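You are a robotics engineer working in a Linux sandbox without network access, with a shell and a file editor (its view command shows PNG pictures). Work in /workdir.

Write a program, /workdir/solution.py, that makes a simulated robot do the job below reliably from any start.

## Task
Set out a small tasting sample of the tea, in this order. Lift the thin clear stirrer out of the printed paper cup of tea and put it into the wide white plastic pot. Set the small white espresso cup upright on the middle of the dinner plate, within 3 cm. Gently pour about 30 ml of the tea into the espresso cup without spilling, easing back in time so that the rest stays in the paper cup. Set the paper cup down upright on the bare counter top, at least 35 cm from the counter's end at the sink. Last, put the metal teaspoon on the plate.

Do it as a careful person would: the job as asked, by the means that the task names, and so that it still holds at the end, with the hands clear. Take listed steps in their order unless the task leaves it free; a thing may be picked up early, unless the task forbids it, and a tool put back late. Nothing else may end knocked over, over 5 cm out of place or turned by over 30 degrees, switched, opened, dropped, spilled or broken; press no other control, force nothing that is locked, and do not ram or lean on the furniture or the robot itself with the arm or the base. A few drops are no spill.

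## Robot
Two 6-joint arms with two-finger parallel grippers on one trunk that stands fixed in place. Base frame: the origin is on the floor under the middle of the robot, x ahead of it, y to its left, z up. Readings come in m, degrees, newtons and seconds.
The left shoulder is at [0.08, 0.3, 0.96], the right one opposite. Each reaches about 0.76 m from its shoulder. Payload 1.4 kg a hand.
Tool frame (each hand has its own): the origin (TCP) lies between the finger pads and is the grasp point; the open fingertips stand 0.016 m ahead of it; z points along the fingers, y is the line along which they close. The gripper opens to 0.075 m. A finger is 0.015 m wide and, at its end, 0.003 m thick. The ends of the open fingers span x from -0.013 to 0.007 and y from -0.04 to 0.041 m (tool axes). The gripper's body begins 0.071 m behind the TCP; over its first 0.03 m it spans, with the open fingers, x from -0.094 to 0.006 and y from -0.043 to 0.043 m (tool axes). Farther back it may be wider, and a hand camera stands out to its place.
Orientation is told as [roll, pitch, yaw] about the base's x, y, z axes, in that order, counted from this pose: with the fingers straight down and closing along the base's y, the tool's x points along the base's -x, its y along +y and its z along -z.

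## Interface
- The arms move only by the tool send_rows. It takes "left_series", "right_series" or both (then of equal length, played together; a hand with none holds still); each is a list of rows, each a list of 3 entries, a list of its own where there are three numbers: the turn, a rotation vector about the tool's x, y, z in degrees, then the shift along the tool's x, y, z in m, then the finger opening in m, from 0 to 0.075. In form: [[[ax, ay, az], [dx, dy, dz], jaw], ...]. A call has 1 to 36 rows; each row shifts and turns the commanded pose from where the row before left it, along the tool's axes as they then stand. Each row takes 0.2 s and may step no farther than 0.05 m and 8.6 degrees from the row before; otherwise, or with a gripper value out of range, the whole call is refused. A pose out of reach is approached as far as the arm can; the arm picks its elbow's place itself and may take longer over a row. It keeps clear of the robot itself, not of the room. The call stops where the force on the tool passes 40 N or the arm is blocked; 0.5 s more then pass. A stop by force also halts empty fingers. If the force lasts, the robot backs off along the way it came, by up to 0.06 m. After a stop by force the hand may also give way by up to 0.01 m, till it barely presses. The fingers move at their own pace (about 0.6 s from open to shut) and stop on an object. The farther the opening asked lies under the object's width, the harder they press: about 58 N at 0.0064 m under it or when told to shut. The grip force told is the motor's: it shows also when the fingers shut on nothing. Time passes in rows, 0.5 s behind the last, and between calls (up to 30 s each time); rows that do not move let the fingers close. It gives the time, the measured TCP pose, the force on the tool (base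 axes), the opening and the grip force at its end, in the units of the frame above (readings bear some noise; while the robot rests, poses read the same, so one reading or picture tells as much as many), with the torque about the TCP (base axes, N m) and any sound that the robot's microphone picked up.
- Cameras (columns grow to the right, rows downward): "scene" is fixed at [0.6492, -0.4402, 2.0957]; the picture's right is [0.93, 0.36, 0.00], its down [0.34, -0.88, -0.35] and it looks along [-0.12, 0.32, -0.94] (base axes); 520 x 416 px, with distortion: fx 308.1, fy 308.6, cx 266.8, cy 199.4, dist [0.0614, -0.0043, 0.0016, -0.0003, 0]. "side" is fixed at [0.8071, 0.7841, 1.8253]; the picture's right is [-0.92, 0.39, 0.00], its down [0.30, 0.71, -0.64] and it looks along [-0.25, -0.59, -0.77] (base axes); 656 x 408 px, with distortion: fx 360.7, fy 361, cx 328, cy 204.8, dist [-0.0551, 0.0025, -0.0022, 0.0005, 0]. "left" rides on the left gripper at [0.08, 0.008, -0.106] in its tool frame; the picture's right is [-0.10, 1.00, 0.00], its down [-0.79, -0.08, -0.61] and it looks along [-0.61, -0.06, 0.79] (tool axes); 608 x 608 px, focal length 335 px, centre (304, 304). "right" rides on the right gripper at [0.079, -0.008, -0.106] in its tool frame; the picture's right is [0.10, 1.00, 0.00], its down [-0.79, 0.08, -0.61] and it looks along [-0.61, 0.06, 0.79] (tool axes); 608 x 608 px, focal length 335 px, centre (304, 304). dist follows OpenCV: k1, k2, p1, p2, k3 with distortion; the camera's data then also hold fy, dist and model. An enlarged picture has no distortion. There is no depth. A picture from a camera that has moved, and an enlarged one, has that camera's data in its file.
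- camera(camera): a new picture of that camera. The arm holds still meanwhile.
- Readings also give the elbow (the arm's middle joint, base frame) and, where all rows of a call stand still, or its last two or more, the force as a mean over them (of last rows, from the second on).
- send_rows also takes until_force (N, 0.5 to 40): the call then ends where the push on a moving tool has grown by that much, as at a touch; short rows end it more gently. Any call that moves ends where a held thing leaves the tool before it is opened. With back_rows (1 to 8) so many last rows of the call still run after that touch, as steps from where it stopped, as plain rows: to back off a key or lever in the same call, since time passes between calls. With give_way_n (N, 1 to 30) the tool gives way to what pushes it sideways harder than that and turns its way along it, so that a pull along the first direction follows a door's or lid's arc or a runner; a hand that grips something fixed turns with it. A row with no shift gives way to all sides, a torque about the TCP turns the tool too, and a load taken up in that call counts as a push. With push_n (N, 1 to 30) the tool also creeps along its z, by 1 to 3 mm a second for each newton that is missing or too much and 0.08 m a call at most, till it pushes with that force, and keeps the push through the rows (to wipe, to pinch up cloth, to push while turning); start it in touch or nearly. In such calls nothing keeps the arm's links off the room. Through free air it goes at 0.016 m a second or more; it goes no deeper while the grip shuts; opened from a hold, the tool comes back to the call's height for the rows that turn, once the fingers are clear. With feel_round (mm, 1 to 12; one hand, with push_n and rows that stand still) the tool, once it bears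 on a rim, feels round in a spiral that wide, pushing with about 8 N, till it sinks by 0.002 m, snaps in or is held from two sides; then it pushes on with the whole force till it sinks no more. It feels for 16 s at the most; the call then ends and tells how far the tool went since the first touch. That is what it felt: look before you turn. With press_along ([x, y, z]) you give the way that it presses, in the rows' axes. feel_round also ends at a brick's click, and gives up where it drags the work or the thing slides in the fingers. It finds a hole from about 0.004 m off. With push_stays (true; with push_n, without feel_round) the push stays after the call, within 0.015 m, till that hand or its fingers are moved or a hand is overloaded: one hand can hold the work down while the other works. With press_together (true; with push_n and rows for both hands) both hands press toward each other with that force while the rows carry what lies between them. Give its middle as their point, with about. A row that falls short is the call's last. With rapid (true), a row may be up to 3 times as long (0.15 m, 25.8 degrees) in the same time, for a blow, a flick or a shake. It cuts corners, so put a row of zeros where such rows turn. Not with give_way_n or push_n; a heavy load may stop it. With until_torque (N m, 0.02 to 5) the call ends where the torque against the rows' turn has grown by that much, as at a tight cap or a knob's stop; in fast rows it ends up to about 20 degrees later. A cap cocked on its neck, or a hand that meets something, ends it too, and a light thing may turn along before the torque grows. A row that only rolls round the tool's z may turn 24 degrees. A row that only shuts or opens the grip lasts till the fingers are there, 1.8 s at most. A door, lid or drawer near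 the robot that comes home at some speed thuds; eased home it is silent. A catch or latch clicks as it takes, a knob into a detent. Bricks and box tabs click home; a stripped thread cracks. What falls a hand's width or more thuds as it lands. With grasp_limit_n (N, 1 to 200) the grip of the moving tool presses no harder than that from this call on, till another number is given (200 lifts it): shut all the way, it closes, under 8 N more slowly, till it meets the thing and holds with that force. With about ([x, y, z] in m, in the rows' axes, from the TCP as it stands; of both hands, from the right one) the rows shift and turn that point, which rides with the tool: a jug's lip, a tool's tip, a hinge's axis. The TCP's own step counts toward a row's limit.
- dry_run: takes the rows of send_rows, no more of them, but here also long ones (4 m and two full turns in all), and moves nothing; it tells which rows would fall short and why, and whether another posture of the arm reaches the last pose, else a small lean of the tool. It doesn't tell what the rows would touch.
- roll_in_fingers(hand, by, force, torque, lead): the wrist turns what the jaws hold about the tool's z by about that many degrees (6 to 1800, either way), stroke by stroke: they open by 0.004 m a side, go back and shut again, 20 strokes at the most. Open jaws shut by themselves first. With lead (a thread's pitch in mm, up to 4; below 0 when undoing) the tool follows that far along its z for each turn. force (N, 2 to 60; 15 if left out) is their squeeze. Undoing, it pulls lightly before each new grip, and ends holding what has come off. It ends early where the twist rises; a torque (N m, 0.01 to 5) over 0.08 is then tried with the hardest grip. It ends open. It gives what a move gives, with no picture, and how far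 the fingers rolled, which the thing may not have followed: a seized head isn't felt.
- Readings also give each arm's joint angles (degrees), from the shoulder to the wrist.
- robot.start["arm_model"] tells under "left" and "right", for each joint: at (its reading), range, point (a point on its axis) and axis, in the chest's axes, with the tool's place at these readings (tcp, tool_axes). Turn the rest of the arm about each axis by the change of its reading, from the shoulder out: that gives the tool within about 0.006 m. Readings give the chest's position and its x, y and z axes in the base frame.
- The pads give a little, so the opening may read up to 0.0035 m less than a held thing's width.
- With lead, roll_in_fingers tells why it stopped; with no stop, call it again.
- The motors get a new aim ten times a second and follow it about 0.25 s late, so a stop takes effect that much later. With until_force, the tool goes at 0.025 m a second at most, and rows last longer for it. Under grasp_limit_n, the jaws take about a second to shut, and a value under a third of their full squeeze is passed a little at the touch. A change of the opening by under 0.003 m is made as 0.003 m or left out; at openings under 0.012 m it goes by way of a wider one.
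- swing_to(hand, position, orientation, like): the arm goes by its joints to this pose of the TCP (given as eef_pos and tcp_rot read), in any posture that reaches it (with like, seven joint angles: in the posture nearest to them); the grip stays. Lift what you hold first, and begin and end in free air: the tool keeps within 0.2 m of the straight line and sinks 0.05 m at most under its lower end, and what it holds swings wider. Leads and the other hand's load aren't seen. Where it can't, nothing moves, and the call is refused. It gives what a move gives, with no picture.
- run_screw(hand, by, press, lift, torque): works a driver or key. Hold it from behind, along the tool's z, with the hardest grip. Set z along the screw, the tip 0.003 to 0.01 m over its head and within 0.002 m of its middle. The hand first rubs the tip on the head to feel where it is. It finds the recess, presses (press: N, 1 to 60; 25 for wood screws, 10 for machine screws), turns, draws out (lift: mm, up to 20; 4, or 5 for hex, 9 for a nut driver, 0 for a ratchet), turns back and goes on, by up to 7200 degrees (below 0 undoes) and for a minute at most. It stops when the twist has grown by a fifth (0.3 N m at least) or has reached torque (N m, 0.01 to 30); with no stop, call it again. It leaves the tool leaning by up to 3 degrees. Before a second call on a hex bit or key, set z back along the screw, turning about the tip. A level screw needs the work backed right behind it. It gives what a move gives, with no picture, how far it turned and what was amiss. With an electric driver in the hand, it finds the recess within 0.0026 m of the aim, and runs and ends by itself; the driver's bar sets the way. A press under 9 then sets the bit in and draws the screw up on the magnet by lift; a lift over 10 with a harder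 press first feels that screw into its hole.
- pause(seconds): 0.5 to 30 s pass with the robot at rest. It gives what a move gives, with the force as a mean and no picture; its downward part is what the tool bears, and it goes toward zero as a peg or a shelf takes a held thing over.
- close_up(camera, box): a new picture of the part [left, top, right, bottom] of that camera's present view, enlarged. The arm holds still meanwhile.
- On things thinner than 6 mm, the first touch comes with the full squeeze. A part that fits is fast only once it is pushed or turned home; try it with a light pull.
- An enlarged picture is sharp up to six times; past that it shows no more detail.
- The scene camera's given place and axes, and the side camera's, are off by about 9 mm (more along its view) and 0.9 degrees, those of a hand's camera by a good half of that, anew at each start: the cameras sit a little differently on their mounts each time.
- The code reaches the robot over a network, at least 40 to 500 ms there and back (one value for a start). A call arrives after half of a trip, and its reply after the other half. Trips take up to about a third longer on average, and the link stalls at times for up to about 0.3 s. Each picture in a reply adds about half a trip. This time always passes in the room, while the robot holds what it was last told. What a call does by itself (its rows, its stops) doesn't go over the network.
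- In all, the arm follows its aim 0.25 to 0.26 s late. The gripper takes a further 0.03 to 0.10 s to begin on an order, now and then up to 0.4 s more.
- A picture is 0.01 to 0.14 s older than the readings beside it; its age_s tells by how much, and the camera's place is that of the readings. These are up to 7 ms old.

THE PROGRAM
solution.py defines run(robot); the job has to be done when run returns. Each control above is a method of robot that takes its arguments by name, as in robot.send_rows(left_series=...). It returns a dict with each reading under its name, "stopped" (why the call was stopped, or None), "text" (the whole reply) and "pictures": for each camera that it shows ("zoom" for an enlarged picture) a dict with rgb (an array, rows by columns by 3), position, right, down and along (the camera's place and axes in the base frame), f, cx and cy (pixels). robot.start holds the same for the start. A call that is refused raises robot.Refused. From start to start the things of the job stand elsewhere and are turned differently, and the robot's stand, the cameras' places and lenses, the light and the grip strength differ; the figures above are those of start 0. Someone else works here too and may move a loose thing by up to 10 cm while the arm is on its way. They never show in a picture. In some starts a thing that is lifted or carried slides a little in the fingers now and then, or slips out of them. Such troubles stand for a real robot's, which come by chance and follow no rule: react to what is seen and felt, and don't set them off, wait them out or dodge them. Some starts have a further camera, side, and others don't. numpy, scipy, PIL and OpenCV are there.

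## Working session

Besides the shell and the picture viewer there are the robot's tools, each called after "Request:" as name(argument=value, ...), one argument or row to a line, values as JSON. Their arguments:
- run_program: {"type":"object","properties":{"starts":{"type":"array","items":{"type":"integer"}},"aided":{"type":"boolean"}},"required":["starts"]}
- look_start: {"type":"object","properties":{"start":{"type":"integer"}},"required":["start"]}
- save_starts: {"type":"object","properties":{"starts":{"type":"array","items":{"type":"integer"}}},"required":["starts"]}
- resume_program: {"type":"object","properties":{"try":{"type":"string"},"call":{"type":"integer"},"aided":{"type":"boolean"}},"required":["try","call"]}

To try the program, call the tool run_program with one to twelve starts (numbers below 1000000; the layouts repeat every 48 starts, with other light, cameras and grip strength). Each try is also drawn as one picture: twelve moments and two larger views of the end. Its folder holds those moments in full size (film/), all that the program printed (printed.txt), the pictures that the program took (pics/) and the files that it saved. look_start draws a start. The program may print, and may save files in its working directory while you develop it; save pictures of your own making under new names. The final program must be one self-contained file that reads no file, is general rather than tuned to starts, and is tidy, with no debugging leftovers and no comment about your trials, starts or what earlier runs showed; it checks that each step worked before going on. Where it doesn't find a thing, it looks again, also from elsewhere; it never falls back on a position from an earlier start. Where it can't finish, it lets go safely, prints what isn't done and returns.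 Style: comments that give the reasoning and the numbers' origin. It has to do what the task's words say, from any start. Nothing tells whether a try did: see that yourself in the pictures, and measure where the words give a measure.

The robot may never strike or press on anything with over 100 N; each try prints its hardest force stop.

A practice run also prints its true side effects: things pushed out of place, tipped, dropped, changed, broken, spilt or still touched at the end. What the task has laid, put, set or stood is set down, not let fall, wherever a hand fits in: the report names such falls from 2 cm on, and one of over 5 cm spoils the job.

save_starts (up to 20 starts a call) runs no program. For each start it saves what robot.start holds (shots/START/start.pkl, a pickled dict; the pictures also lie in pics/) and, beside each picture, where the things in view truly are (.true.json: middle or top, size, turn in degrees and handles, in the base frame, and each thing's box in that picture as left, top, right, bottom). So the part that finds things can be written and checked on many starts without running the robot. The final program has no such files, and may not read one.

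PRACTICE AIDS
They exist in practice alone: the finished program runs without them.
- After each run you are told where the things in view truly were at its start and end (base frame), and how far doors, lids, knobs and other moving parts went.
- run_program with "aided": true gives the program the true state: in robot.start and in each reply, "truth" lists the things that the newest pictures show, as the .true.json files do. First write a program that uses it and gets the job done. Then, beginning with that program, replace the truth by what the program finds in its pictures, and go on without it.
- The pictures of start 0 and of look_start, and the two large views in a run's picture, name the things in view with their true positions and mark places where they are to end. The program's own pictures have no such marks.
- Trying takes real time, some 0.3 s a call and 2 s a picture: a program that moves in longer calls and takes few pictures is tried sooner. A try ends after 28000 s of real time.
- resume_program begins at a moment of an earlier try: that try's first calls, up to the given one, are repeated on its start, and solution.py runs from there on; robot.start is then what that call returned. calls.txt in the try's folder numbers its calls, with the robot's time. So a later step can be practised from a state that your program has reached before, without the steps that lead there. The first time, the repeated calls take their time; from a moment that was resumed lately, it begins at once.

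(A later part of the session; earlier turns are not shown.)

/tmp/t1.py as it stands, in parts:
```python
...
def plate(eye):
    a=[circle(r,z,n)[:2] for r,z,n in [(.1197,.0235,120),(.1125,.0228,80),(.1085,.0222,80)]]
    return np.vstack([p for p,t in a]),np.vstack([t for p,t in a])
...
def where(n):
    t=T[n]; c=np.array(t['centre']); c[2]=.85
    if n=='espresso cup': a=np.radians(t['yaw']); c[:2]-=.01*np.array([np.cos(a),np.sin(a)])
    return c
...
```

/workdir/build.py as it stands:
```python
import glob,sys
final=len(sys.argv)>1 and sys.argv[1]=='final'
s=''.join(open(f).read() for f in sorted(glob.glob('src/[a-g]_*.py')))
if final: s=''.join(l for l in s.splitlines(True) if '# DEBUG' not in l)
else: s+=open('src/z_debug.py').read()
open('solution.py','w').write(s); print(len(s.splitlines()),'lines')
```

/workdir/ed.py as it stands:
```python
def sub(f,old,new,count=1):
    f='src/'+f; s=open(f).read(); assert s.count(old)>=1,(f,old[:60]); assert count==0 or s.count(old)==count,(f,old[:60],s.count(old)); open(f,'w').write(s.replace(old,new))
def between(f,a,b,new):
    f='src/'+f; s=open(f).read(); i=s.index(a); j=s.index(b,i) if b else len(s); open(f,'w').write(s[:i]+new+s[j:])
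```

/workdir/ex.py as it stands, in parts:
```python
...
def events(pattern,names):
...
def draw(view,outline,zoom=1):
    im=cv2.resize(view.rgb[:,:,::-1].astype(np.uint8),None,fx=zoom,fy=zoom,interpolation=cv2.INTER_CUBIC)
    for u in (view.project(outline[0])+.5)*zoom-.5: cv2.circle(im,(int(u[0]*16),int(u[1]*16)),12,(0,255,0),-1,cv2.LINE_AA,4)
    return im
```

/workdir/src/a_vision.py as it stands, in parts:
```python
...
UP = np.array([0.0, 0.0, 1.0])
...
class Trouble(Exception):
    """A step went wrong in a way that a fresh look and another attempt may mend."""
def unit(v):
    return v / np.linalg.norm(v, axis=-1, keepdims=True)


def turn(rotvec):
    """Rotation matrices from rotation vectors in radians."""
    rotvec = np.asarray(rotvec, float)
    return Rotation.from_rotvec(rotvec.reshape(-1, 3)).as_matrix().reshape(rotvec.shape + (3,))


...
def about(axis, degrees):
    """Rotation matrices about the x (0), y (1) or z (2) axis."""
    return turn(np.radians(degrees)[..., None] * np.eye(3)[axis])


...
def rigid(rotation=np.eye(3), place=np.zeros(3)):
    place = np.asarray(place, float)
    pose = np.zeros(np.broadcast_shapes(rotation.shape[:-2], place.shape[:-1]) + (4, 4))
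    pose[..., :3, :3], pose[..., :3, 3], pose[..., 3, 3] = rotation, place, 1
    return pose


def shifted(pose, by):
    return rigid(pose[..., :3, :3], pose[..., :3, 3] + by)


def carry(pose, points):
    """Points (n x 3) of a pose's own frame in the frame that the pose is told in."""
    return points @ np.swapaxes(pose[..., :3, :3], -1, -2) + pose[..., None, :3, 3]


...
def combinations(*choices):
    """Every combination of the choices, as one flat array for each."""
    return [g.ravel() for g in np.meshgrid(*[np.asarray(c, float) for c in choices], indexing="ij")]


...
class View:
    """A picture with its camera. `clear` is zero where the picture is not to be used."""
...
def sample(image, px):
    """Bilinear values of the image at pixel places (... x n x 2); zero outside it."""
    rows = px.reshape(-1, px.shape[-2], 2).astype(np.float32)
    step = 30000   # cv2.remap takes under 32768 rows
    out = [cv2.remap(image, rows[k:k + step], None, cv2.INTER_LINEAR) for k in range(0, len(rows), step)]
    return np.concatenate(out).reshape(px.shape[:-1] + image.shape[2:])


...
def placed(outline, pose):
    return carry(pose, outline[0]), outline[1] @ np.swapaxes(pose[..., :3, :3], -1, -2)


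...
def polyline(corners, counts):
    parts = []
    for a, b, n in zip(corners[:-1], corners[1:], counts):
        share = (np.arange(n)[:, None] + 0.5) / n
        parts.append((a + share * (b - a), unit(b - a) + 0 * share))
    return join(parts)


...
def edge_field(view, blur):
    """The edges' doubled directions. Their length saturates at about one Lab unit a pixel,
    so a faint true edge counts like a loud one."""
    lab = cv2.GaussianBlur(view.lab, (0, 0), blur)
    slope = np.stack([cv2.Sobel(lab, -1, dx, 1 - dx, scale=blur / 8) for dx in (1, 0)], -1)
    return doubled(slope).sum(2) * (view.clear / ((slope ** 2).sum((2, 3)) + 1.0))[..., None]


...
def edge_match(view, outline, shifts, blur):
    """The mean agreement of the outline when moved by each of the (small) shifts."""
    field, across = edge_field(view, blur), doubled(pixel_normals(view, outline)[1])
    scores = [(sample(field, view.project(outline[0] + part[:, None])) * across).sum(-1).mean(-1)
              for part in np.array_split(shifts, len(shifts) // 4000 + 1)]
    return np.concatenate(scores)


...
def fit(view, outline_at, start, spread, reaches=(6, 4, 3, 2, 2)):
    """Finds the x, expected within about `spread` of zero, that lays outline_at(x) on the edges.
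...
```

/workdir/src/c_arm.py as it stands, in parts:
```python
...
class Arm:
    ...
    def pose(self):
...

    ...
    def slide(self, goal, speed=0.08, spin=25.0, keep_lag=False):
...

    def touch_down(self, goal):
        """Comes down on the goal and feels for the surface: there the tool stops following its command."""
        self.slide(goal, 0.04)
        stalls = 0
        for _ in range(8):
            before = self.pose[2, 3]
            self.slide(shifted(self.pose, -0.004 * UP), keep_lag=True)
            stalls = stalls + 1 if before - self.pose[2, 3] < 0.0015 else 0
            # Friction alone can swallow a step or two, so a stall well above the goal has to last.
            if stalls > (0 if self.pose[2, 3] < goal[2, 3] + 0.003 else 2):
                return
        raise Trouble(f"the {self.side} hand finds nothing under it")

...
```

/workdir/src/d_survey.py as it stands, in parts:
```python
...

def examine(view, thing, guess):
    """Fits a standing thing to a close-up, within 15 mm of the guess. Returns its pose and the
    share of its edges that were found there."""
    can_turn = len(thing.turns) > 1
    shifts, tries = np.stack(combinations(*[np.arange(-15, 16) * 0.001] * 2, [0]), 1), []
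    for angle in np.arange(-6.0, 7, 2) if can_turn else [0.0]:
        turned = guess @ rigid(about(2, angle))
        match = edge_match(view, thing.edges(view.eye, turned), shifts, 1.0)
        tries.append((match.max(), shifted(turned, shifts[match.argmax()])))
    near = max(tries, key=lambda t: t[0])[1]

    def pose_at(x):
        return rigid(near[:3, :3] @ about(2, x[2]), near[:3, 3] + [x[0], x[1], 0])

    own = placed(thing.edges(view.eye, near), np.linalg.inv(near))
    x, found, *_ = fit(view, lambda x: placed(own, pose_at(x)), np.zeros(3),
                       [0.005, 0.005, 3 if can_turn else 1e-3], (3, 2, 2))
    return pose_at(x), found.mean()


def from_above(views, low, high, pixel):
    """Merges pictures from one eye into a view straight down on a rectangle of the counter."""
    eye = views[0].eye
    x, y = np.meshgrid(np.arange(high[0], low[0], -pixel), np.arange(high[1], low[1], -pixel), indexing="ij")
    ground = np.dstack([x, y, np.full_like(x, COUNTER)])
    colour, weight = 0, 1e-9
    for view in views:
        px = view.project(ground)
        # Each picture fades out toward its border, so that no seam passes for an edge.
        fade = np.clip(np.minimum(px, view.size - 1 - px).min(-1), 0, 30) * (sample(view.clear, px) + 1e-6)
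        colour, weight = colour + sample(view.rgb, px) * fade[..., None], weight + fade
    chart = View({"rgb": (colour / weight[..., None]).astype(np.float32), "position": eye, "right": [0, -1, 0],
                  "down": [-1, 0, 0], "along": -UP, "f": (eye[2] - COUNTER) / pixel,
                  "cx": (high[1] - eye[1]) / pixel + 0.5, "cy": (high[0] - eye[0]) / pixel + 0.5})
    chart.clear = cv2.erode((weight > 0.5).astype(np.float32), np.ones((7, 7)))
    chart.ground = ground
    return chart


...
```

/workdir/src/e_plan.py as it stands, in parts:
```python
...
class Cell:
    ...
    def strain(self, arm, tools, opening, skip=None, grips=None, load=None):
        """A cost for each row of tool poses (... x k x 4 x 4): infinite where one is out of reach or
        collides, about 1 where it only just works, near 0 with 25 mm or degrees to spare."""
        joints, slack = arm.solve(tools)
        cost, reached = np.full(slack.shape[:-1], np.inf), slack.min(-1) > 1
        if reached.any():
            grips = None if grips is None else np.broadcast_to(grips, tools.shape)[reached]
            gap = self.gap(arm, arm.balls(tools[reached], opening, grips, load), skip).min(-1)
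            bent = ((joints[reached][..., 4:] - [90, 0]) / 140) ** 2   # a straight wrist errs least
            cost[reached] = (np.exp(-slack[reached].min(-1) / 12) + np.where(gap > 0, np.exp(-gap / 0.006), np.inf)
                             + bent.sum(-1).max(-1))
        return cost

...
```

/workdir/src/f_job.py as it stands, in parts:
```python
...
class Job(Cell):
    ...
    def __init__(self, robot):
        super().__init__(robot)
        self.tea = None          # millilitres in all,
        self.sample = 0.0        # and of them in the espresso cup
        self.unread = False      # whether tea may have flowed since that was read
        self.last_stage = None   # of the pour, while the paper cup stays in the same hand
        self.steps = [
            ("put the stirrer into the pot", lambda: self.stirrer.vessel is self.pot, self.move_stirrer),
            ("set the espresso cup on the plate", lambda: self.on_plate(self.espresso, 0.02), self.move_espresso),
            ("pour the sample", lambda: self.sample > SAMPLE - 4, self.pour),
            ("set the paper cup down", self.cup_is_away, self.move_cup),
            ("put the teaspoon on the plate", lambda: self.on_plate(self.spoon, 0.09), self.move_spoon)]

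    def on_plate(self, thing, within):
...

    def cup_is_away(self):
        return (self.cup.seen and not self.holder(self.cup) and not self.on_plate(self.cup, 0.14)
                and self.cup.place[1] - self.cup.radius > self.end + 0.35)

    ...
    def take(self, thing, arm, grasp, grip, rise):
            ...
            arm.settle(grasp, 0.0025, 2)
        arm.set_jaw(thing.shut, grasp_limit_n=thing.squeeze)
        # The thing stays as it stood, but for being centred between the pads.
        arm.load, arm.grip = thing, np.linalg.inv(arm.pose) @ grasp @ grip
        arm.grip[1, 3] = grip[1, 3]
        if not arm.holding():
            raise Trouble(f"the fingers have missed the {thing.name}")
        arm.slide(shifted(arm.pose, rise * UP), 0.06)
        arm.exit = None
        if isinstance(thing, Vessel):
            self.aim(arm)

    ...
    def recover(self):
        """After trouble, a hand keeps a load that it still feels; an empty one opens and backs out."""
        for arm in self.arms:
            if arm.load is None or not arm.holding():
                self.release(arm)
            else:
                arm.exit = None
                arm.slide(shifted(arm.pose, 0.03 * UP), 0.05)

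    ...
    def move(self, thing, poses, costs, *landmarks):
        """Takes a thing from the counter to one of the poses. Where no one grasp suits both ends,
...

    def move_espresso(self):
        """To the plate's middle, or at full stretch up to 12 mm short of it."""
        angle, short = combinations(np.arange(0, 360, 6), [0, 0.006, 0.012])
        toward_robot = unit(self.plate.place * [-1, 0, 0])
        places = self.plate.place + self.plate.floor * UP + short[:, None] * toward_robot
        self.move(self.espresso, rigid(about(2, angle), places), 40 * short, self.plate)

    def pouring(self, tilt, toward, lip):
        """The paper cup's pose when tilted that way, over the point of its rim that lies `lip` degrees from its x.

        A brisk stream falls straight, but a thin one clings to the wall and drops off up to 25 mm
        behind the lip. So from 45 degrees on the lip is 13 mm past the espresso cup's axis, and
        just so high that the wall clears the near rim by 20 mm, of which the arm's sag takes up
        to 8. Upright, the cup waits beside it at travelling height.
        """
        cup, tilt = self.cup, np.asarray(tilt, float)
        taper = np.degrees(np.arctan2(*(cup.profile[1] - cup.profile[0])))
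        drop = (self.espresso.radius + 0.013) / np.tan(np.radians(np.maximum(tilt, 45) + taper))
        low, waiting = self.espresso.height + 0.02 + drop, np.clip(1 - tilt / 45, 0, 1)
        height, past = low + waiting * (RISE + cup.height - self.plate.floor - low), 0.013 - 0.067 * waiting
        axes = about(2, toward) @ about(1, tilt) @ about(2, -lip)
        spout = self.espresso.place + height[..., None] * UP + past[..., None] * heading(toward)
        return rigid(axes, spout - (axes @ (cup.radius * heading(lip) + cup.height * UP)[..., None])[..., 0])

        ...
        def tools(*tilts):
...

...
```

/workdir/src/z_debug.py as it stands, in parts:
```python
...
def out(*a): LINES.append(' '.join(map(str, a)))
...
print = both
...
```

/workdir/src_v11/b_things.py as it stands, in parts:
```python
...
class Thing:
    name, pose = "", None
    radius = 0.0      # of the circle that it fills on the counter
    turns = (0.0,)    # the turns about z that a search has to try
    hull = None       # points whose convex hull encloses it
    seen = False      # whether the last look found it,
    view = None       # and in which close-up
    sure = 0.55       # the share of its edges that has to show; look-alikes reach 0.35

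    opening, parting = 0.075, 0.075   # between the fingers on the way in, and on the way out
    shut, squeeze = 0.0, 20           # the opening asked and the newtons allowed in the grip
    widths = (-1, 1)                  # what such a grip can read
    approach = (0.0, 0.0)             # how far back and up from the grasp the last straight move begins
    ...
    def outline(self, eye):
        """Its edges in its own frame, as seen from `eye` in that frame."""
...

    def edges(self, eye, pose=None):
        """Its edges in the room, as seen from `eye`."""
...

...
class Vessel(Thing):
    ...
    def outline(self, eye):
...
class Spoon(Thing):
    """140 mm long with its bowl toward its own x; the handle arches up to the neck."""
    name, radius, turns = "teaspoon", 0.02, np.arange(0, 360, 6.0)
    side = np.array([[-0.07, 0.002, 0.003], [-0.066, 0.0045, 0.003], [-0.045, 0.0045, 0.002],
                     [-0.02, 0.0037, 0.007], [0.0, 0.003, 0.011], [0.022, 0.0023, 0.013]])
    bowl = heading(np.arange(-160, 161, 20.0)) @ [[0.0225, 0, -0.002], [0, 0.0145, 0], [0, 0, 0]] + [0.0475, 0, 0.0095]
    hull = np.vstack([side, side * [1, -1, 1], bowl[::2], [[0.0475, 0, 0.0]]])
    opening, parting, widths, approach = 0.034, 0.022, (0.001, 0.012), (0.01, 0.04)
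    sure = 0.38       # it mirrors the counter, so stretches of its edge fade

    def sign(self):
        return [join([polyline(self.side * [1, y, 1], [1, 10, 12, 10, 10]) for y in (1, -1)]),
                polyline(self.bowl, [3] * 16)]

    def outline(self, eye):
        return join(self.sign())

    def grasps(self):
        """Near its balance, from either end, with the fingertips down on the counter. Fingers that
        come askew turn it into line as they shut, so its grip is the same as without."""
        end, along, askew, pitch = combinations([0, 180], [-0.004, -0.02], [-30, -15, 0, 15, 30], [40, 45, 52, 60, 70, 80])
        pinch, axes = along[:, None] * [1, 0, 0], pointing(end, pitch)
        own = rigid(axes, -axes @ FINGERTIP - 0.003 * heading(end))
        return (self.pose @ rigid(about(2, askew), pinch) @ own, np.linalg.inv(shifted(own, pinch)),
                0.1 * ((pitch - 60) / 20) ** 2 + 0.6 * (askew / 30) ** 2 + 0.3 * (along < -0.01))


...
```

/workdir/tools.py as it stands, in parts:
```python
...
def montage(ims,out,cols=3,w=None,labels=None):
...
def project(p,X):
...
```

```bash
cd /workdir && cat > t.py <<'EOF'
from ed import *
between('f_job.py','    def move_espresso(self):','    def pouring(self','''    def move_espresso(self):
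        """To the plate's middle. Beyond 675 mm from the shoulder the pouring arm has little play
        left, so on such a plate it stands up to 15 mm short."""
        to_arm = min(((arm.root - self.plate.place) * [1, 1, 0] for arm in self.arms), key=np.linalg.norm)
        angle, short = combinations(np.arange(0, 360, 6), [0, 0.005, 0.01, 0.015])
        poses = rigid(about(2, angle), self.plate.place + self.plate.floor * UP + short[:, None] * unit(to_arm))
        costs = 40 * np.abs(short - np.clip(np.linalg.norm(to_arm) - 0.675, 0, 0.015))
        central = self.off_centre(poses) < 0.021
        self.move(self.espresso, poses[central], costs[central], self.plate)

''')
sub('f_job.py','lambda: self.on_plate(self.espresso, 0.02), self.move_espresso)','self.espresso_is_set, self.move_espresso)')
sub('f_job.py','''    def cup_is_away(self):''','''    def off_centre(self, poses):
        """How far the espresso cup is from the plate's middle: by its axis, or by its middle with the handle."""
        middles = carry(poses, np.array([[0, 0, 0], [0.01, 0, 0]]))
        return np.linalg.norm((middles - self.plate.place)[..., :2], axis=-1).max(-1)

    def espresso_is_set(self):
        return self.on_plate(self.espresso, 0.03) and self.off_centre(self.espresso.pose) < 0.027

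    def cup_is_away(self):''')
between('c_arm.py','        stalls = 0\n','        raise Trouble(f"the {self.side} hand finds nothing','''        heights = [self.pose[2, 3]]
        for _ in range(8):
            self.slide(shifted(self.pose, -0.004 * UP), keep_lag=True)
            heights.append(self.pose[2, 3])
            # Friction alone can swallow a step or two, so a stall well above the goal has to last.
            steps = 1 if heights[-1] < goal[2, 3] + 0.003 else 3
            if len(heights) > steps and heights[-1 - steps] - heights[-1] < 0.0015 * steps:
                return
''')
sub('f_job.py','''        """After trouble, a hand keeps a load that it still feels; an empty one opens and backs out."""''','''        """After trouble, a hand that still feels its load rights and lifts it; an empty one opens and backs out."""''')
sub('f_job.py','''                arm.exit = None
                arm.slide(shifted(arm.pose, 0.03 * UP), 0.05)
''','''                arm.exit, held = None, arm.pose @ arm.grip
                if isinstance(arm.load, Vessel):
                    held = rigid(Rotation.align_vectors(UP, held[:3, 2])[0].as_matrix() @ held[:3, :3], held[:3, 3])
                arm.slide(shifted(held, 0.03 * UP) @ np.linalg.inv(arm.grip), 0.05)
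''')
EOF
python t.py; python build.py; python dry.py 4 32 41 28 23 21 25 36 38 | grep -v lookout;  cat ex.py tools.py; ls runs
```

```text
1864 lines
4 ok | sim 240 s, 82 calls, cpu 4 s
     plan stirrer right 1.22 az -8.0 pitch 20.0
     plan espresso cup left 1.48 az -60.0 pitch 28.0
     plan paper cup left 2.46 az -38.0 pitch 25.0
     37 pour [ 70.    57.62  65.75  75.    80.     1.59   8.8  717.6    9.99]
     46 pour [ 70.    62.14  65.75  75.    80.     1.55   9.58 717.6    9.99]
     plan teaspoon right inf az 59.0 pitch 60.0
     plan teaspoon left 1.61 az -15.0 pitch 40.0
32 ok | sim 243 s, 82 calls, cpu 4 s
     plan stirrer right 0.73 az -16.0 pitch 35.0
     plan espresso cup left 1.18 az -61.0 pitch 28.0
     plan paper cup left 1.49 az -38.0 pitch 25.0
     37 pour [ 70.    57.62  65.75 262.5  -70.     0.97  11.36 707.58  15.  ]
     46 pour [ 70.    62.14  65.75 262.5  -70.     0.94  12.31 707.58  15.  ]
     plan teaspoon right 2.58 az 0.0 pitch 60.0
     plan teaspoon left 1.67 az -75.0 pitch 40.0
41 ok | sim 235 s, 81 calls, cpu 4 s
     plan stirrer right 0.53 az -38.0 pitch 35.0
     plan espresso cup right 1.19 az 15.0 pitch 28.0
     plan paper cup right 1.77 az -22.0 pitch 25.0
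     36 pour [ 70.    57.62  65.75  90.    75.     1.22  10.84 712.03   9.97]
     45 pour [ 70.    62.14  65.75  90.    75.     1.21  10.95 712.03   9.97]
     plan teaspoon right inf az -88.0 pitch 70.0
     plan teaspoon right 2.16 az -30.0 pitch 40.0
28 ok | sim 238 s, 82 calls, cpu 4 s
     plan stirrer right 1.01 az -8.0 pitch 20.0
     plan espresso cup left 1.13 az -51.0 pitch 28.0
     plan paper cup left 2.02 az -30.0 pitch 25.0
     37 pour [ 70.    57.62  65.75 270.   -75.     1.5    4.43 720.02  15.  ]
     46 pour [ 70.    62.14  65.75 270.   -75.     1.47   4.89 720.02  15.  ]
     plan teaspoon right inf az 71.0 pitch 60.0
     plan teaspoon left 1.88 az -75.0 pitch 40.0
23 ok | sim 202 s, 70 calls, cpu 3 s
     plan stirrer right 0.44 az -30.0 pitch 28.0
     plan espresso cup right 1.1 az -21.0 pitch 32.0
     plan paper cup right 1.2 az -15.0 pitch 30.0
     36 pour [ 70.    57.62  65.75  97.5   75.     1.1   14.98 695.92  15.03]
     45 pour [ 70.    62.14  65.75  97.5   75.     1.07  16.09 695.92  15.03]
     plan teaspoon right 1.27 az -8.0 pitch 40.0
21 ok | sim 202 s, 70 calls, cpu 4 s
     plan stirrer right 0.43 az -38.0 pitch 35.0
     plan espresso cup right 0.65 az 53.0 pitch 32.0
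     plan paper cup right 0.97 az -15.0 pitch 30.0
     36 pour [ 70.    57.62  65.75  97.5   70.     0.87  14.93 687.1   14.99]
     45 pour [ 70.    62.14  65.75  97.5   70.     0.85  15.68 687.1   14.99]
     plan teaspoon right 1.23 az -28.0 pitch 40.0
25 ok | sim 206 s, 70 calls, cpu 3 s
     plan stirrer right 0.38 az -38.0 pitch 35.0
     plan espresso cup right 0.45 az -3.0 pitch 32.0
     plan paper cup right 1.04 az -15.0 pitch 30.0
     36 pour [ 70.    57.62  65.75 285.   -70.     0.94  12.29 686.49   9.98]
     45 pour [ 70.    62.14  65.75 285.   -70.     0.93  12.29 686.49   9.98]
     plan teaspoon right 1.0 az -20.0 pitch 40.0
36 ok | sim 208 s, 70 calls, cpu 2 s
     plan stirrer right 0.33 az -38.0 pitch 35.0
     plan espresso cup right 1.12 az 8.0 pitch 32.0
     plan paper cup right 1.43 az -15.0 pitch 30.0
     36 pour [ 70.    57.62  65.75 285.   -75.     1.33   7.93 699.92  10.  ]
     45 pour [ 70.    62.14  65.75 285.   -75.     1.32   7.93 699.92  10.  ]
     plan teaspoon right 1.63 az -1.0 pitch 40.0
38 ok | sim 204 s, 70 calls, cpu 3 s
     plan stirrer right 0.36 az -30.0 pitch 35.0
     plan espresso cup right 0.9 az 56.0 pitch 32.0
     plan paper cup right 1.19 az -8.0 pitch 30.0
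     36 pour [ 70.    57.62  65.75 292.5  -75.     1.09  15.71 696.71  15.  ]
     45 pour [ 70.    62.14  65.75 292.5  -75.     1.07  15.71 696.71  15.  ]
     plan teaspoon right 1.77 az -60.0 pitch 40.0
"""all 'examine' events of dev runs, as (run, n, name, share, pose, View)"""
import glob,re,numpy as np
from lg import *
import solution as S
def events(pattern,names):
    for f in sorted(glob.glob(f'runs/{pattern}/trace.txt')):
        run=f.split('/')[1]; L=None; corr=None
        for l in open(f):
            m=re.match(r'\s+(\d+) examine ([a-z ]+) ([\d.]+) \[(.*)\] (\S+)',l)
            if not m: continue
            L=L or log(run); n=int(m[1]); pose=S.rigid(S.about(2,float(m[5])),np.array(m[4].split(),float))
            if L[n][0]!='close_up': continue
            if corr is None:
                o=S.Overhead.__new__(S.Overhead); o.correction=None
                k=[k for k in range(n) if L[k][0]=='close_up'][-1]
                o.close_up=lambda *a,k=k:S.View(pic(L,k)); o.gauge(S.Plate(),pose); corr=o.correction
            if m[2] in names and L[n][1]['camera']=='scene': yield run,n,m[2],float(m[3]),pose,S.View(pic(L,n)).moved(corr)
def draw(view,outline,zoom=1):
    im=cv2.resize(view.rgb[:,:,::-1].astype(np.uint8),None,fx=zoom,fy=zoom,interpolation=cv2.INTER_CUBIC)
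    for u in (view.project(outline[0])+.5)*zoom-.5: cv2.circle(im,(int(u[0]*16),int(u[1]*16)),12,(0,255,0),-1,cv2.LINE_AA,4)
    return im
import pickle, json, glob, os, numpy as np, cv2
def starts(): return sorted(int(p.split('/')[1]) for p in glob.glob('shots/*/start.pkl'))
def load(s): return pickle.load(open(f'shots/{s}/start.pkl','rb'))
def truth(s):
    T={}
    for f in glob.glob(f'shots/{s}/pics/*.true.json'):
        for t in json.load(open(f))['things']: T.setdefault(t['name'],t)
    if 'deli pot' in T: T['plastic pot']=T['deli pot']
    if 'drink stirrer' in T: T['stirrer']=T['drink stirrer']
    return T
def montage(ims,out,cols=3,w=None,labels=None):
    ims=[cv2.imread(i) if isinstance(i,str) else i for i in ims]
    ims=[cv2.cvtColor(i,cv2.COLOR_GRAY2BGR) if i.ndim==2 else i for i in ims]
    if w: ims=[cv2.resize(i,(w,int(i.shape[0]*w/i.shape[1])),interpolation=cv2.INTER_AREA if i.shape[1]>w else cv2.INTER_CUBIC) for i in ims]
    H=max(i.shape[0] for i in ims);W=max(i.shape[1] for i in ims)
    rows=(len(ims)+cols-1)//cols; M=np.zeros((rows*H,cols*W,3),np.uint8)
    for k,i in enumerate(ims):
        i=np.ascontiguousarray(i).copy()
        if labels: cv2.putText(i,str(labels[k]),(3,16),0,.55,(0,255,0),2)
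        M[k//cols*H:k//cols*H+i.shape[0],k%cols*W:k%cols*W+i.shape[1]]=i
    cv2.imwrite(out,M)
from scipy.spatial.transform import Rotation as Rot
R0=np.diag([-1.,1,-1])
def pose(r,h): return np.array(r[h+'_eef_pos']), Rot.from_euler('xyz',r[h+'_tcp_rot'],degrees=True).as_matrix()@R0
def project(p,X):
    X=np.atleast_2d(X)-p['position']; x=X@p['right']; y=X@p['down']; z=X@p['along']; x=x/z;y=y/z
    if 'dist' in p:
        k1,k2,p1,p2,k3=p['dist']; r2=x*x+y*y; k=1+k1*r2+k2*r2**2+k3*r2**3
        x,y=x*k+2*p1*x*y+p2*(r2+2*x*x), y*k+p1*(r2+2*y*y)+2*p2*x*y
    return np.c_[p['f']*x+p['cx'],p.get('fy',p['f'])*y+p['cy']]
def circ(c,r,z,n=72):
    a=np.linspace(0,2*np.pi,n,endpoint=False); return np.c_[c[0]+r*np.cos(a),c[1]+r*np.sin(a),np.full(n,z)]
def dots(im,uv,col=(0,255,0),r=1):
    for u in uv:
        if np.all(np.abs(u)<5000): cv2.circle(im,(int(round(u[0]*16)),int(round(u[1]*16))),int(r*16),col,-1,cv2.LINE_AA,4)
002_start1
005_start1
006_start1
006_start49
007_start1
007_start49
008_start1
008_start3
008_start4
008_start9
009_start0
009_start1
009_start12
009_start20
009_start23
009_start41
009_start7
009_start9
010_start1
010_start9
011_start1
011_start16
011_start4
011_start7
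012_start7
013_start7
014_start7
015_start7
016_start7
019_start1
019_start16
019_start4
```

```bash
cd /workdir && cat > t.py <<'EOF'
from ed import *
sub('e_plan.py','''            cost[reached] = (np.exp(-slack[reached].min(-1) / 12) + np.where(gap > 0, np.exp(-gap / 0.006), np.inf)
                             + bent.sum(-1).max(-1))
''','''            # Within 5 mm of full stretch, the elbow's friction reads as a force of 25 N and more.
            spare = slack[reached].min(-1)
            cost[reached] = (np.exp(-spare / 12) + 3 * np.exp(-spare / 2.5) + bent.sum(-1).max(-1)
                             + np.where(gap > 0, np.exp(-gap / 0.006), np.inf))
''')
EOF
python t.py; python build.py; cat > t2.py <<'EOF'
from ex import *
import tools
ims=[];lab=[]
for run,n,name,share,pose,v in list(events('009_*',['teaspoon']))+list(events('011_*',['teaspoon'])):
    print(run,n,share,pose[:3,3].round(3))
    if pose[2,3]>.852: ims.append(v.rgb[:,:,::-1].astype(np.uint8)); lab.append(f'{run} {n} {share}')
tools.montage(ims,'pics/m.jpg',4,400,lab)
EOF
python t2.py
```

```text
1866 lines
009_start0 19 0.64 [ 0.378 -0.645  0.85 ]
009_start0 47 0.67 [ 0.378 -0.645  0.85 ]
009_start0 76 0.67 [ 0.378 -0.645  0.85 ]
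009_start0 121 0.66 [ 0.378 -0.645  0.85 ]
009_start0 150 0.53 [ 0.693 -0.185  0.855]
009_start1 20 0.6 [ 0.372 -0.509  0.85 ]
009_start1 48 0.64 [ 0.369 -0.509  0.85 ]
009_start1 75 0.69 [ 0.37  -0.509  0.85 ]
009_start1 116 0.75 [ 0.371 -0.509  0.85 ]
009_start1 144 0.56 [ 0.646 -0.192  0.855]
009_start12 19 0.92 [ 0.387 -0.508  0.85 ]
009_start12 46 0.91 [ 0.387 -0.511  0.85 ]
009_start12 75 0.86 [ 0.387 -0.507  0.85 ]
009_start12 118 0.88 [ 0.387 -0.508  0.85 ]
009_start12 136 0.49 [ 0.388 -0.501  0.85 ]
009_start12 167 0.51 [ 0.654 -0.097  0.855]
009_start20 20 0.79 [ 0.349 -0.466  0.85 ]
009_start20 47 0.84 [ 0.349 -0.466  0.85 ]
009_start20 60 0.84 [ 0.349 -0.466  0.85 ]
009_start20 89 0.83 [ 0.349 -0.466  0.85 ]
009_start20 133 0.81 [ 0.349 -0.466  0.85 ]
009_start20 161 0.58 [ 0.657 -0.246  0.855]
009_start23 20 0.77 [ 0.355 -0.593  0.85 ]
009_start23 48 0.85 [ 0.355 -0.593  0.85 ]
009_start23 76 0.87 [ 0.355 -0.593  0.85 ]
009_start23 118 0.84 [ 0.355 -0.593  0.85 ]
009_start23 145 0.51 [ 0.696 -0.226  0.855]
009_start41 20 0.54 [ 0.812 -0.559  0.85 ]
009_start41 48 0.54 [ 0.809 -0.564  0.85 ]
009_start41 76 0.7 [ 0.809 -0.563  0.85 ]
009_start41 121 0.67 [ 0.809 -0.564  0.85 ]
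009_start41 127 0.63 [ 0.809 -0.564  0.85 ]
009_start41 133 0.63 [ 0.809 -0.564  0.85 ]
009_start41 139 0.64 [ 0.809 -0.564  0.85 ]
009_start41 145 0.64 [ 0.809 -0.564  0.85 ]
009_start41 151 0.62 [ 0.81  -0.548  0.85 ]
009_start7 19 0.54 [ 0.382 -0.446  0.85 ]
009_start7 47 0.59 [ 0.38  -0.447  0.85 ]
009_start7 60 0.56 [ 0.38  -0.447  0.85 ]
009_start7 89 0.58 [ 0.38  -0.447  0.85 ]
009_start7 133 0.59 [ 0.38  -0.447  0.85 ]
009_start7 161 0.39 [ 0.624 -0.112  0.855]
009_start7 166 0.4 [ 0.624 -0.112  0.855]
009_start7 167 0.41 [ 0.313 -0.541  0.85 ]
009_start7 168 0.52 [ 0.304 -0.207  0.85 ]
009_start7 178 0.55 [ 0.304 -0.207  0.85 ]
009_start7 188 0.54 [ 0.304 -0.207  0.85 ]
009_start7 198 0.53 [ 0.304 -0.207  0.85 ]
009_start7 208 0.54 [ 0.304 -0.209  0.85 ]
009_start9 20 0.77 [ 0.552 -0.588  0.85 ]
009_start9 48 0.77 [ 0.552 -0.588  0.85 ]
009_start9 76 0.75 [ 0.552 -0.588  0.85 ]
009_start9 119 0.81 [ 0.553 -0.585  0.85 ]
009_start9 146 0.31 [ 0.607 -0.156  0.855]
009_start9 151 0.57 [ 0.621 -0.169  0.855]
011_start1 20 0.61 [ 0.372 -0.509  0.85 ]
011_start1 48 0.65 [ 0.369 -0.509  0.85 ]
011_start1 77 0.69 [ 0.371 -0.51   0.85 ]
011_start1 137 0.72 [ 0.372 -0.51   0.85 ]
011_start1 167 0.54 [ 0.647 -0.192  0.855]
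011_start16 22 0.82 [ 0.425 -0.606  0.85 ]
011_start16 50 0.84 [ 0.425 -0.606  0.85 ]
011_start4 21 0.59 [ 0.446 -0.228  0.85 ]
011_start4 50 0.57 [ 0.445 -0.229  0.85 ]
011_start4 84 0.61 [ 0.446 -0.228  0.85 ]
011_start4 136 0.61 [ 0.445 -0.229  0.85 ]
011_start4 200 0.62 [ 0.446 -0.228  0.85 ]
011_start7 19 0.51 [ 0.382 -0.446  0.85 ]
011_start7 48 0.58 [ 0.38  -0.447  0.85 ]
011_start7 75 0.58 [ 0.38  -0.447  0.85 ]
011_start7 134 0.6 [ 0.38  -0.447  0.85 ]
011_start7 161 0.37 [ 0.619 -0.115  0.855]
011_start7 166 0.43 [ 0.617 -0.111  0.855]
011_start7 167 0.44 [ 0.313 -0.537  0.85 ]
011_start7 168 0.5 [ 0.304 -0.207  0.85 ]
011_start7 178 0.53 [ 0.304 -0.208  0.85 ]
011_start7 188 0.52 [ 0.304 -0.208  0.85 ]
011_start7 207 0.54 [ 0.304 -0.208  0.85 ]
011_start7 217 0.5 [ 0.304 -0.209  0.85 ]
```

View /workdir/pics/m.jpg

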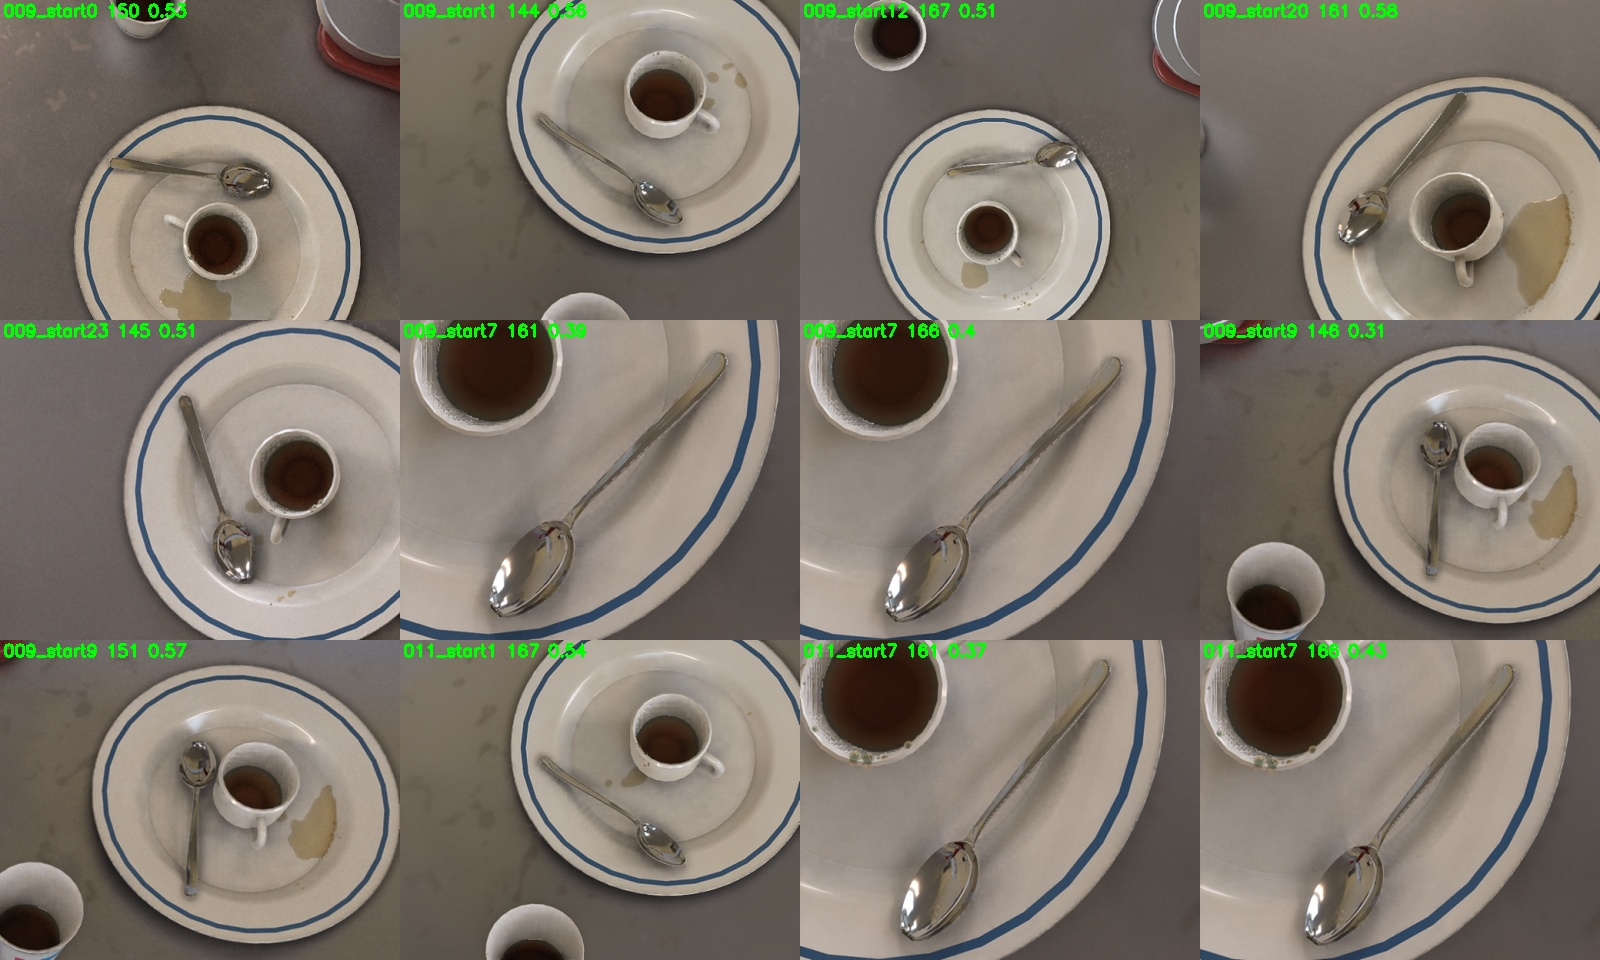

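```bash
cd /workdir && cat > t.py <<'EOF'
from ed import *
between('d_survey.py','def examine(view','def from_above','''def examine(view, thing, guess):
    """Fits a standing thing to a close-up, within 15 mm of the guess. Returns its pose and the
    share of its edges that were found there."""
    shifts, tries = np.stack(combinations(*[np.arange(-15, 16) * 0.001] * 2, [0]), 1), []
    for angle in np.arange(-6.0, 7, 2) if len(thing.turns) > 1 else [0.0]:
        turned = guess @ rigid(about(2, angle))
        match = edge_match(view, thing.edges(view.eye, turned), shifts, 1.0)
        tries.append((match.max(), shifted(turned, shifts[match.argmax()])))
    near = max(tries, key=lambda t: t[0])[1]

    def pose_at(x):
        return rigid(near[:3, :3] @ turn(np.radians(x[2:])), near[:3, 3] + [x[0], x[1], 0])

    own = placed(thing.edges(view.eye, near), np.linalg.inv(near))
    x, found, *_ = fit(view, lambda x: placed(own, pose_at(x)), np.zeros(5), [0.005, 0.005, *thing.play], (4, 3, 2, 2))
    # The map keeps it level, about the height at which its edges lie.
    middle = own[0][:, 2].mean() * UP
    return rigid(near[:3, :3] @ about(2, x[4]), carry(pose_at(x), middle[None])[0] - middle), found.mean()


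def stands_alone(view, spoon, pose):
    """Print and clutter can mimic a spoon's edges, but not the plain, colourless ground around them."""
    ring = carry(pose, spoon.around)
    px = view.project(ring)
    busy = np.linalg.norm(sample(edge_field(view, 1.0), px), axis=-1) > 0.6
    colour = np.linalg.norm(sample(view.lab, px)[:, 1:], axis=-1)
    return busy.mean(), np.median(colour), np.percentile(colour, 80)


''')
sub('b_things.py','''    turns = (0.0,)    # the turns about z that a search has to try
''','''    turns = (0.0,)    # the turns about z that a search has to try,
    play = (1e-3,) * 3   # and the degrees about its own axes that a fit may add
''')
sub('b_things.py','''    opening, parting, widths, approach = 0.034''','''    around = np.vstack([polyline(side * [1, y, 1] + [0, 0.008 * y, 0], [1, 5, 6, 5, 2])[0] for y in (1, -1)]
                       + [(bowl[1:-1] - [0.0475, 0, 0]) * [1.35, 1.55, 1] + [0.0475, 0, 0]]) if False else None
    play = (20, 4, 3)   # on the plate's border it lies rolled
    opening, parting, widths, approach = 0.034''')
sub('b_things.py','''    around = np.vstack([polyline(side * [1, y, 1] + [0, 0.008 * y, 0], [1, 5, 6, 5, 2])[0] for y in (1, -1)]
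                       + [(bowl[1:-1] - [0.0475, 0, 0]) * [1.35, 1.55, 1] + [0.0475, 0, 0]]) if False else None
''','')
sub('d_survey.py','''    ring = carry(pose, spoon.around)
    px = view.project(ring)
''','''    points, along = spoon.outline(UP)
    outward = unit(np.cross(along, UP))
    outward *= np.where((outward * (points - [0.0475, 0, 0] * (points[:, :1] > 0.024) - points * [1, 0, 1] * (points[:, :1] <= 0.024))).sum(1) > 0, 1, -1)[:, None]
    px = view.project(carry(pose, points + 0.008 * outward))
''')
EOF
python t.py; python build.py; cat > t2.py <<'EOF'
from ex import *
import tools,copy
def capped(v,place,mm=.0006):
    k=np.linalg.norm(place-v.eye)/v.focal[0]/mm
    if k>=1: return v
    rgb=cv2.resize(v.rgb,None,fx=k,fy=k,interpolation=cv2.INTER_AREA)
    return S.View(dict(rgb=rgb,position=v.eye,right=v.axes[0],down=v.axes[1],along=v.axes[2],f=v.focal[0]*k,cx=(v.centre[0]+.5)*k,cy=(v.centre[1]+.5)*k))
ims=[];lab=[];last=None
sp=S.Spoon()
for run,n,name,share,pose,v in list(events('009_*',['teaspoon']))+list(events('011_*',['teaspoon'])):
    if last is not None and np.linalg.norm(last-pose[:3,3])<.004: continue
    last=pose[:3,3]; v=capped(v,pose[:3,3])
    p,s=S.examine(v,sp,pose)
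    print(run,n,share,'%.2f'%s,pose[:3,3].round(3),((p-pose)[:3,3]*1000).round(1),np.round(S.stands_alone(v,sp,p),2))
    ims.append(draw(v,sp.edges(v.eye,p))); lab.append(f'{run} {n} {s:.2f}')
tools.montage(ims,'pics/m.jpg',6,300,lab)
EOF
python t2.py
```

```text
1879 lines
009_start0 19 0.64 0.72 [ 0.378 -0.645  0.85 ] [-0.7  0.5 -0. ] [0.15 6.17 7.23]
009_start0 150 0.53 0.65 [ 0.693 -0.185  0.855] [ 1.3 -3.8 -0.1] [ 0.4  10.65 12.  ]
009_start1 20 0.6 0.77 [ 0.372 -0.509  0.85 ] [-1.7 -0.3 -0. ] [0.01 3.36 3.74]
009_start1 144 0.56 0.78 [ 0.646 -0.192  0.855] [-3.8 -1.6 -0.3] [0.24 8.06 8.53]
009_start12 19 0.92 0.85 [ 0.387 -0.508  0.85 ] [ 0.3 -2.7 -0. ] [0.18 4.31 4.6 ]
009_start12 136 0.49 0.84 [ 0.388 -0.501  0.85 ] [-3.5 -0.8 -0. ] [0.17 4.35 4.72]
009_start12 167 0.51 0.73 [ 0.654 -0.097  0.855] [-0.4 -3.1 -0.4] [0.43 6.73 8.12]
009_start20 20 0.79 0.81 [ 0.349 -0.466  0.85 ] [-0.  0. -0.] [ 0.34 12.17 14.28]
009_start20 161 0.58 0.79 [ 0.657 -0.246  0.855] [-0.3  4.2 -0. ] [ 0.31 11.24 11.82]
009_start23 20 0.77 0.85 [ 0.355 -0.593  0.85 ] [ 0.1 -0.2 -0. ] [0.34 3.44 5.26]
009_start23 145 0.51 0.75 [ 0.696 -0.226  0.855] [-1.4  2.5 -0. ] [0.19 6.04 7.36]
009_start41 20 0.54 0.62 [ 0.812 -0.559  0.85 ] [-2.9 -5.1 -0.1] [ 0.37 14.85 20.29]
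009_start41 48 0.54 0.61 [ 0.809 -0.564  0.85 ] [ 0.5  0.3 -0. ] [ 0.45 14.35 20.32]
009_start41 151 0.62 0.69 [ 0.81  -0.548  0.85 ] [-0.5 -1.8 -0. ] [ 0.41 16.26 20.55]
009_start7 19 0.54 0.85 [ 0.382 -0.446  0.85 ] [-1.8  0.1 -0. ] [0.04 3.59 4.  ]
009_start7 161 0.39 0.59 [ 0.624 -0.112  0.855] [-5.3  0.6 -0. ] [0.25 8.59 9.1 ]
009_start7 167 0.41 0.51 [ 0.313 -0.541  0.85 ] [ 0.1 -0.4 -0.1] [ 0.28  7.1  11.13]
009_start7 168 0.52 0.56 [ 0.304 -0.207  0.85 ] [-0.2 -0.9 -0. ] [ 0.25  9.94 12.19]
009_start9 20 0.77 0.78 [ 0.552 -0.588  0.85 ] [ 0.   0.3 -0. ] [ 0.04  9.14 11.63]
009_start9 146 0.31 0.35 [ 0.607 -0.156  0.855] [16.  -9.8 -0. ] [0.22 8.52 9.38]
009_start9 151 0.57 0.65 [ 0.621 -0.169  0.855] [-10.5   0.1  -0. ] [0.19 8.73 9.69]
011_start1 20 0.61 0.77 [ 0.372 -0.509  0.85 ] [-1.7 -0.3 -0. ] [0.01 3.36 3.75]
011_start1 167 0.54 0.70 [ 0.647 -0.192  0.855] [-0.4  0.4 -0.2] [0.19 7.94 8.55]
011_start16 22 0.82 0.84 [ 0.425 -0.606  0.85 ] [-0.1 -0.1 -0. ] [0.   3.07 3.34]
011_start4 21 0.59 0.55 [ 0.446 -0.228  0.85 ] [ 0.2  0.4 -0. ] [ 0.04  9.43 10.48]
011_start7 19 0.51 0.86 [ 0.382 -0.446  0.85 ] [-1.8  0.1 -0. ] [0.04 3.61 3.97]
011_start7 161 0.37 0.52 [ 0.619 -0.115  0.855] [ 0.8  0.6 -0.1] [0.18 8.07 8.7 ]
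011_start7 166 0.43 0.59 [ 0.617 -0.111  0.855] [-3.2 -3.4 -0. ] [0.21 8.52 9.13]
011_start7 167 0.44 0.53 [ 0.313 -0.537  0.85 ] [ 0.1 -5.6 -0.1] [ 0.28  7.13 11.13]
011_start7 168 0.5 0.55 [ 0.304 -0.207  0.85 ] [-0.2 -1.  -0. ] [ 0.24  9.98 12.17]
```

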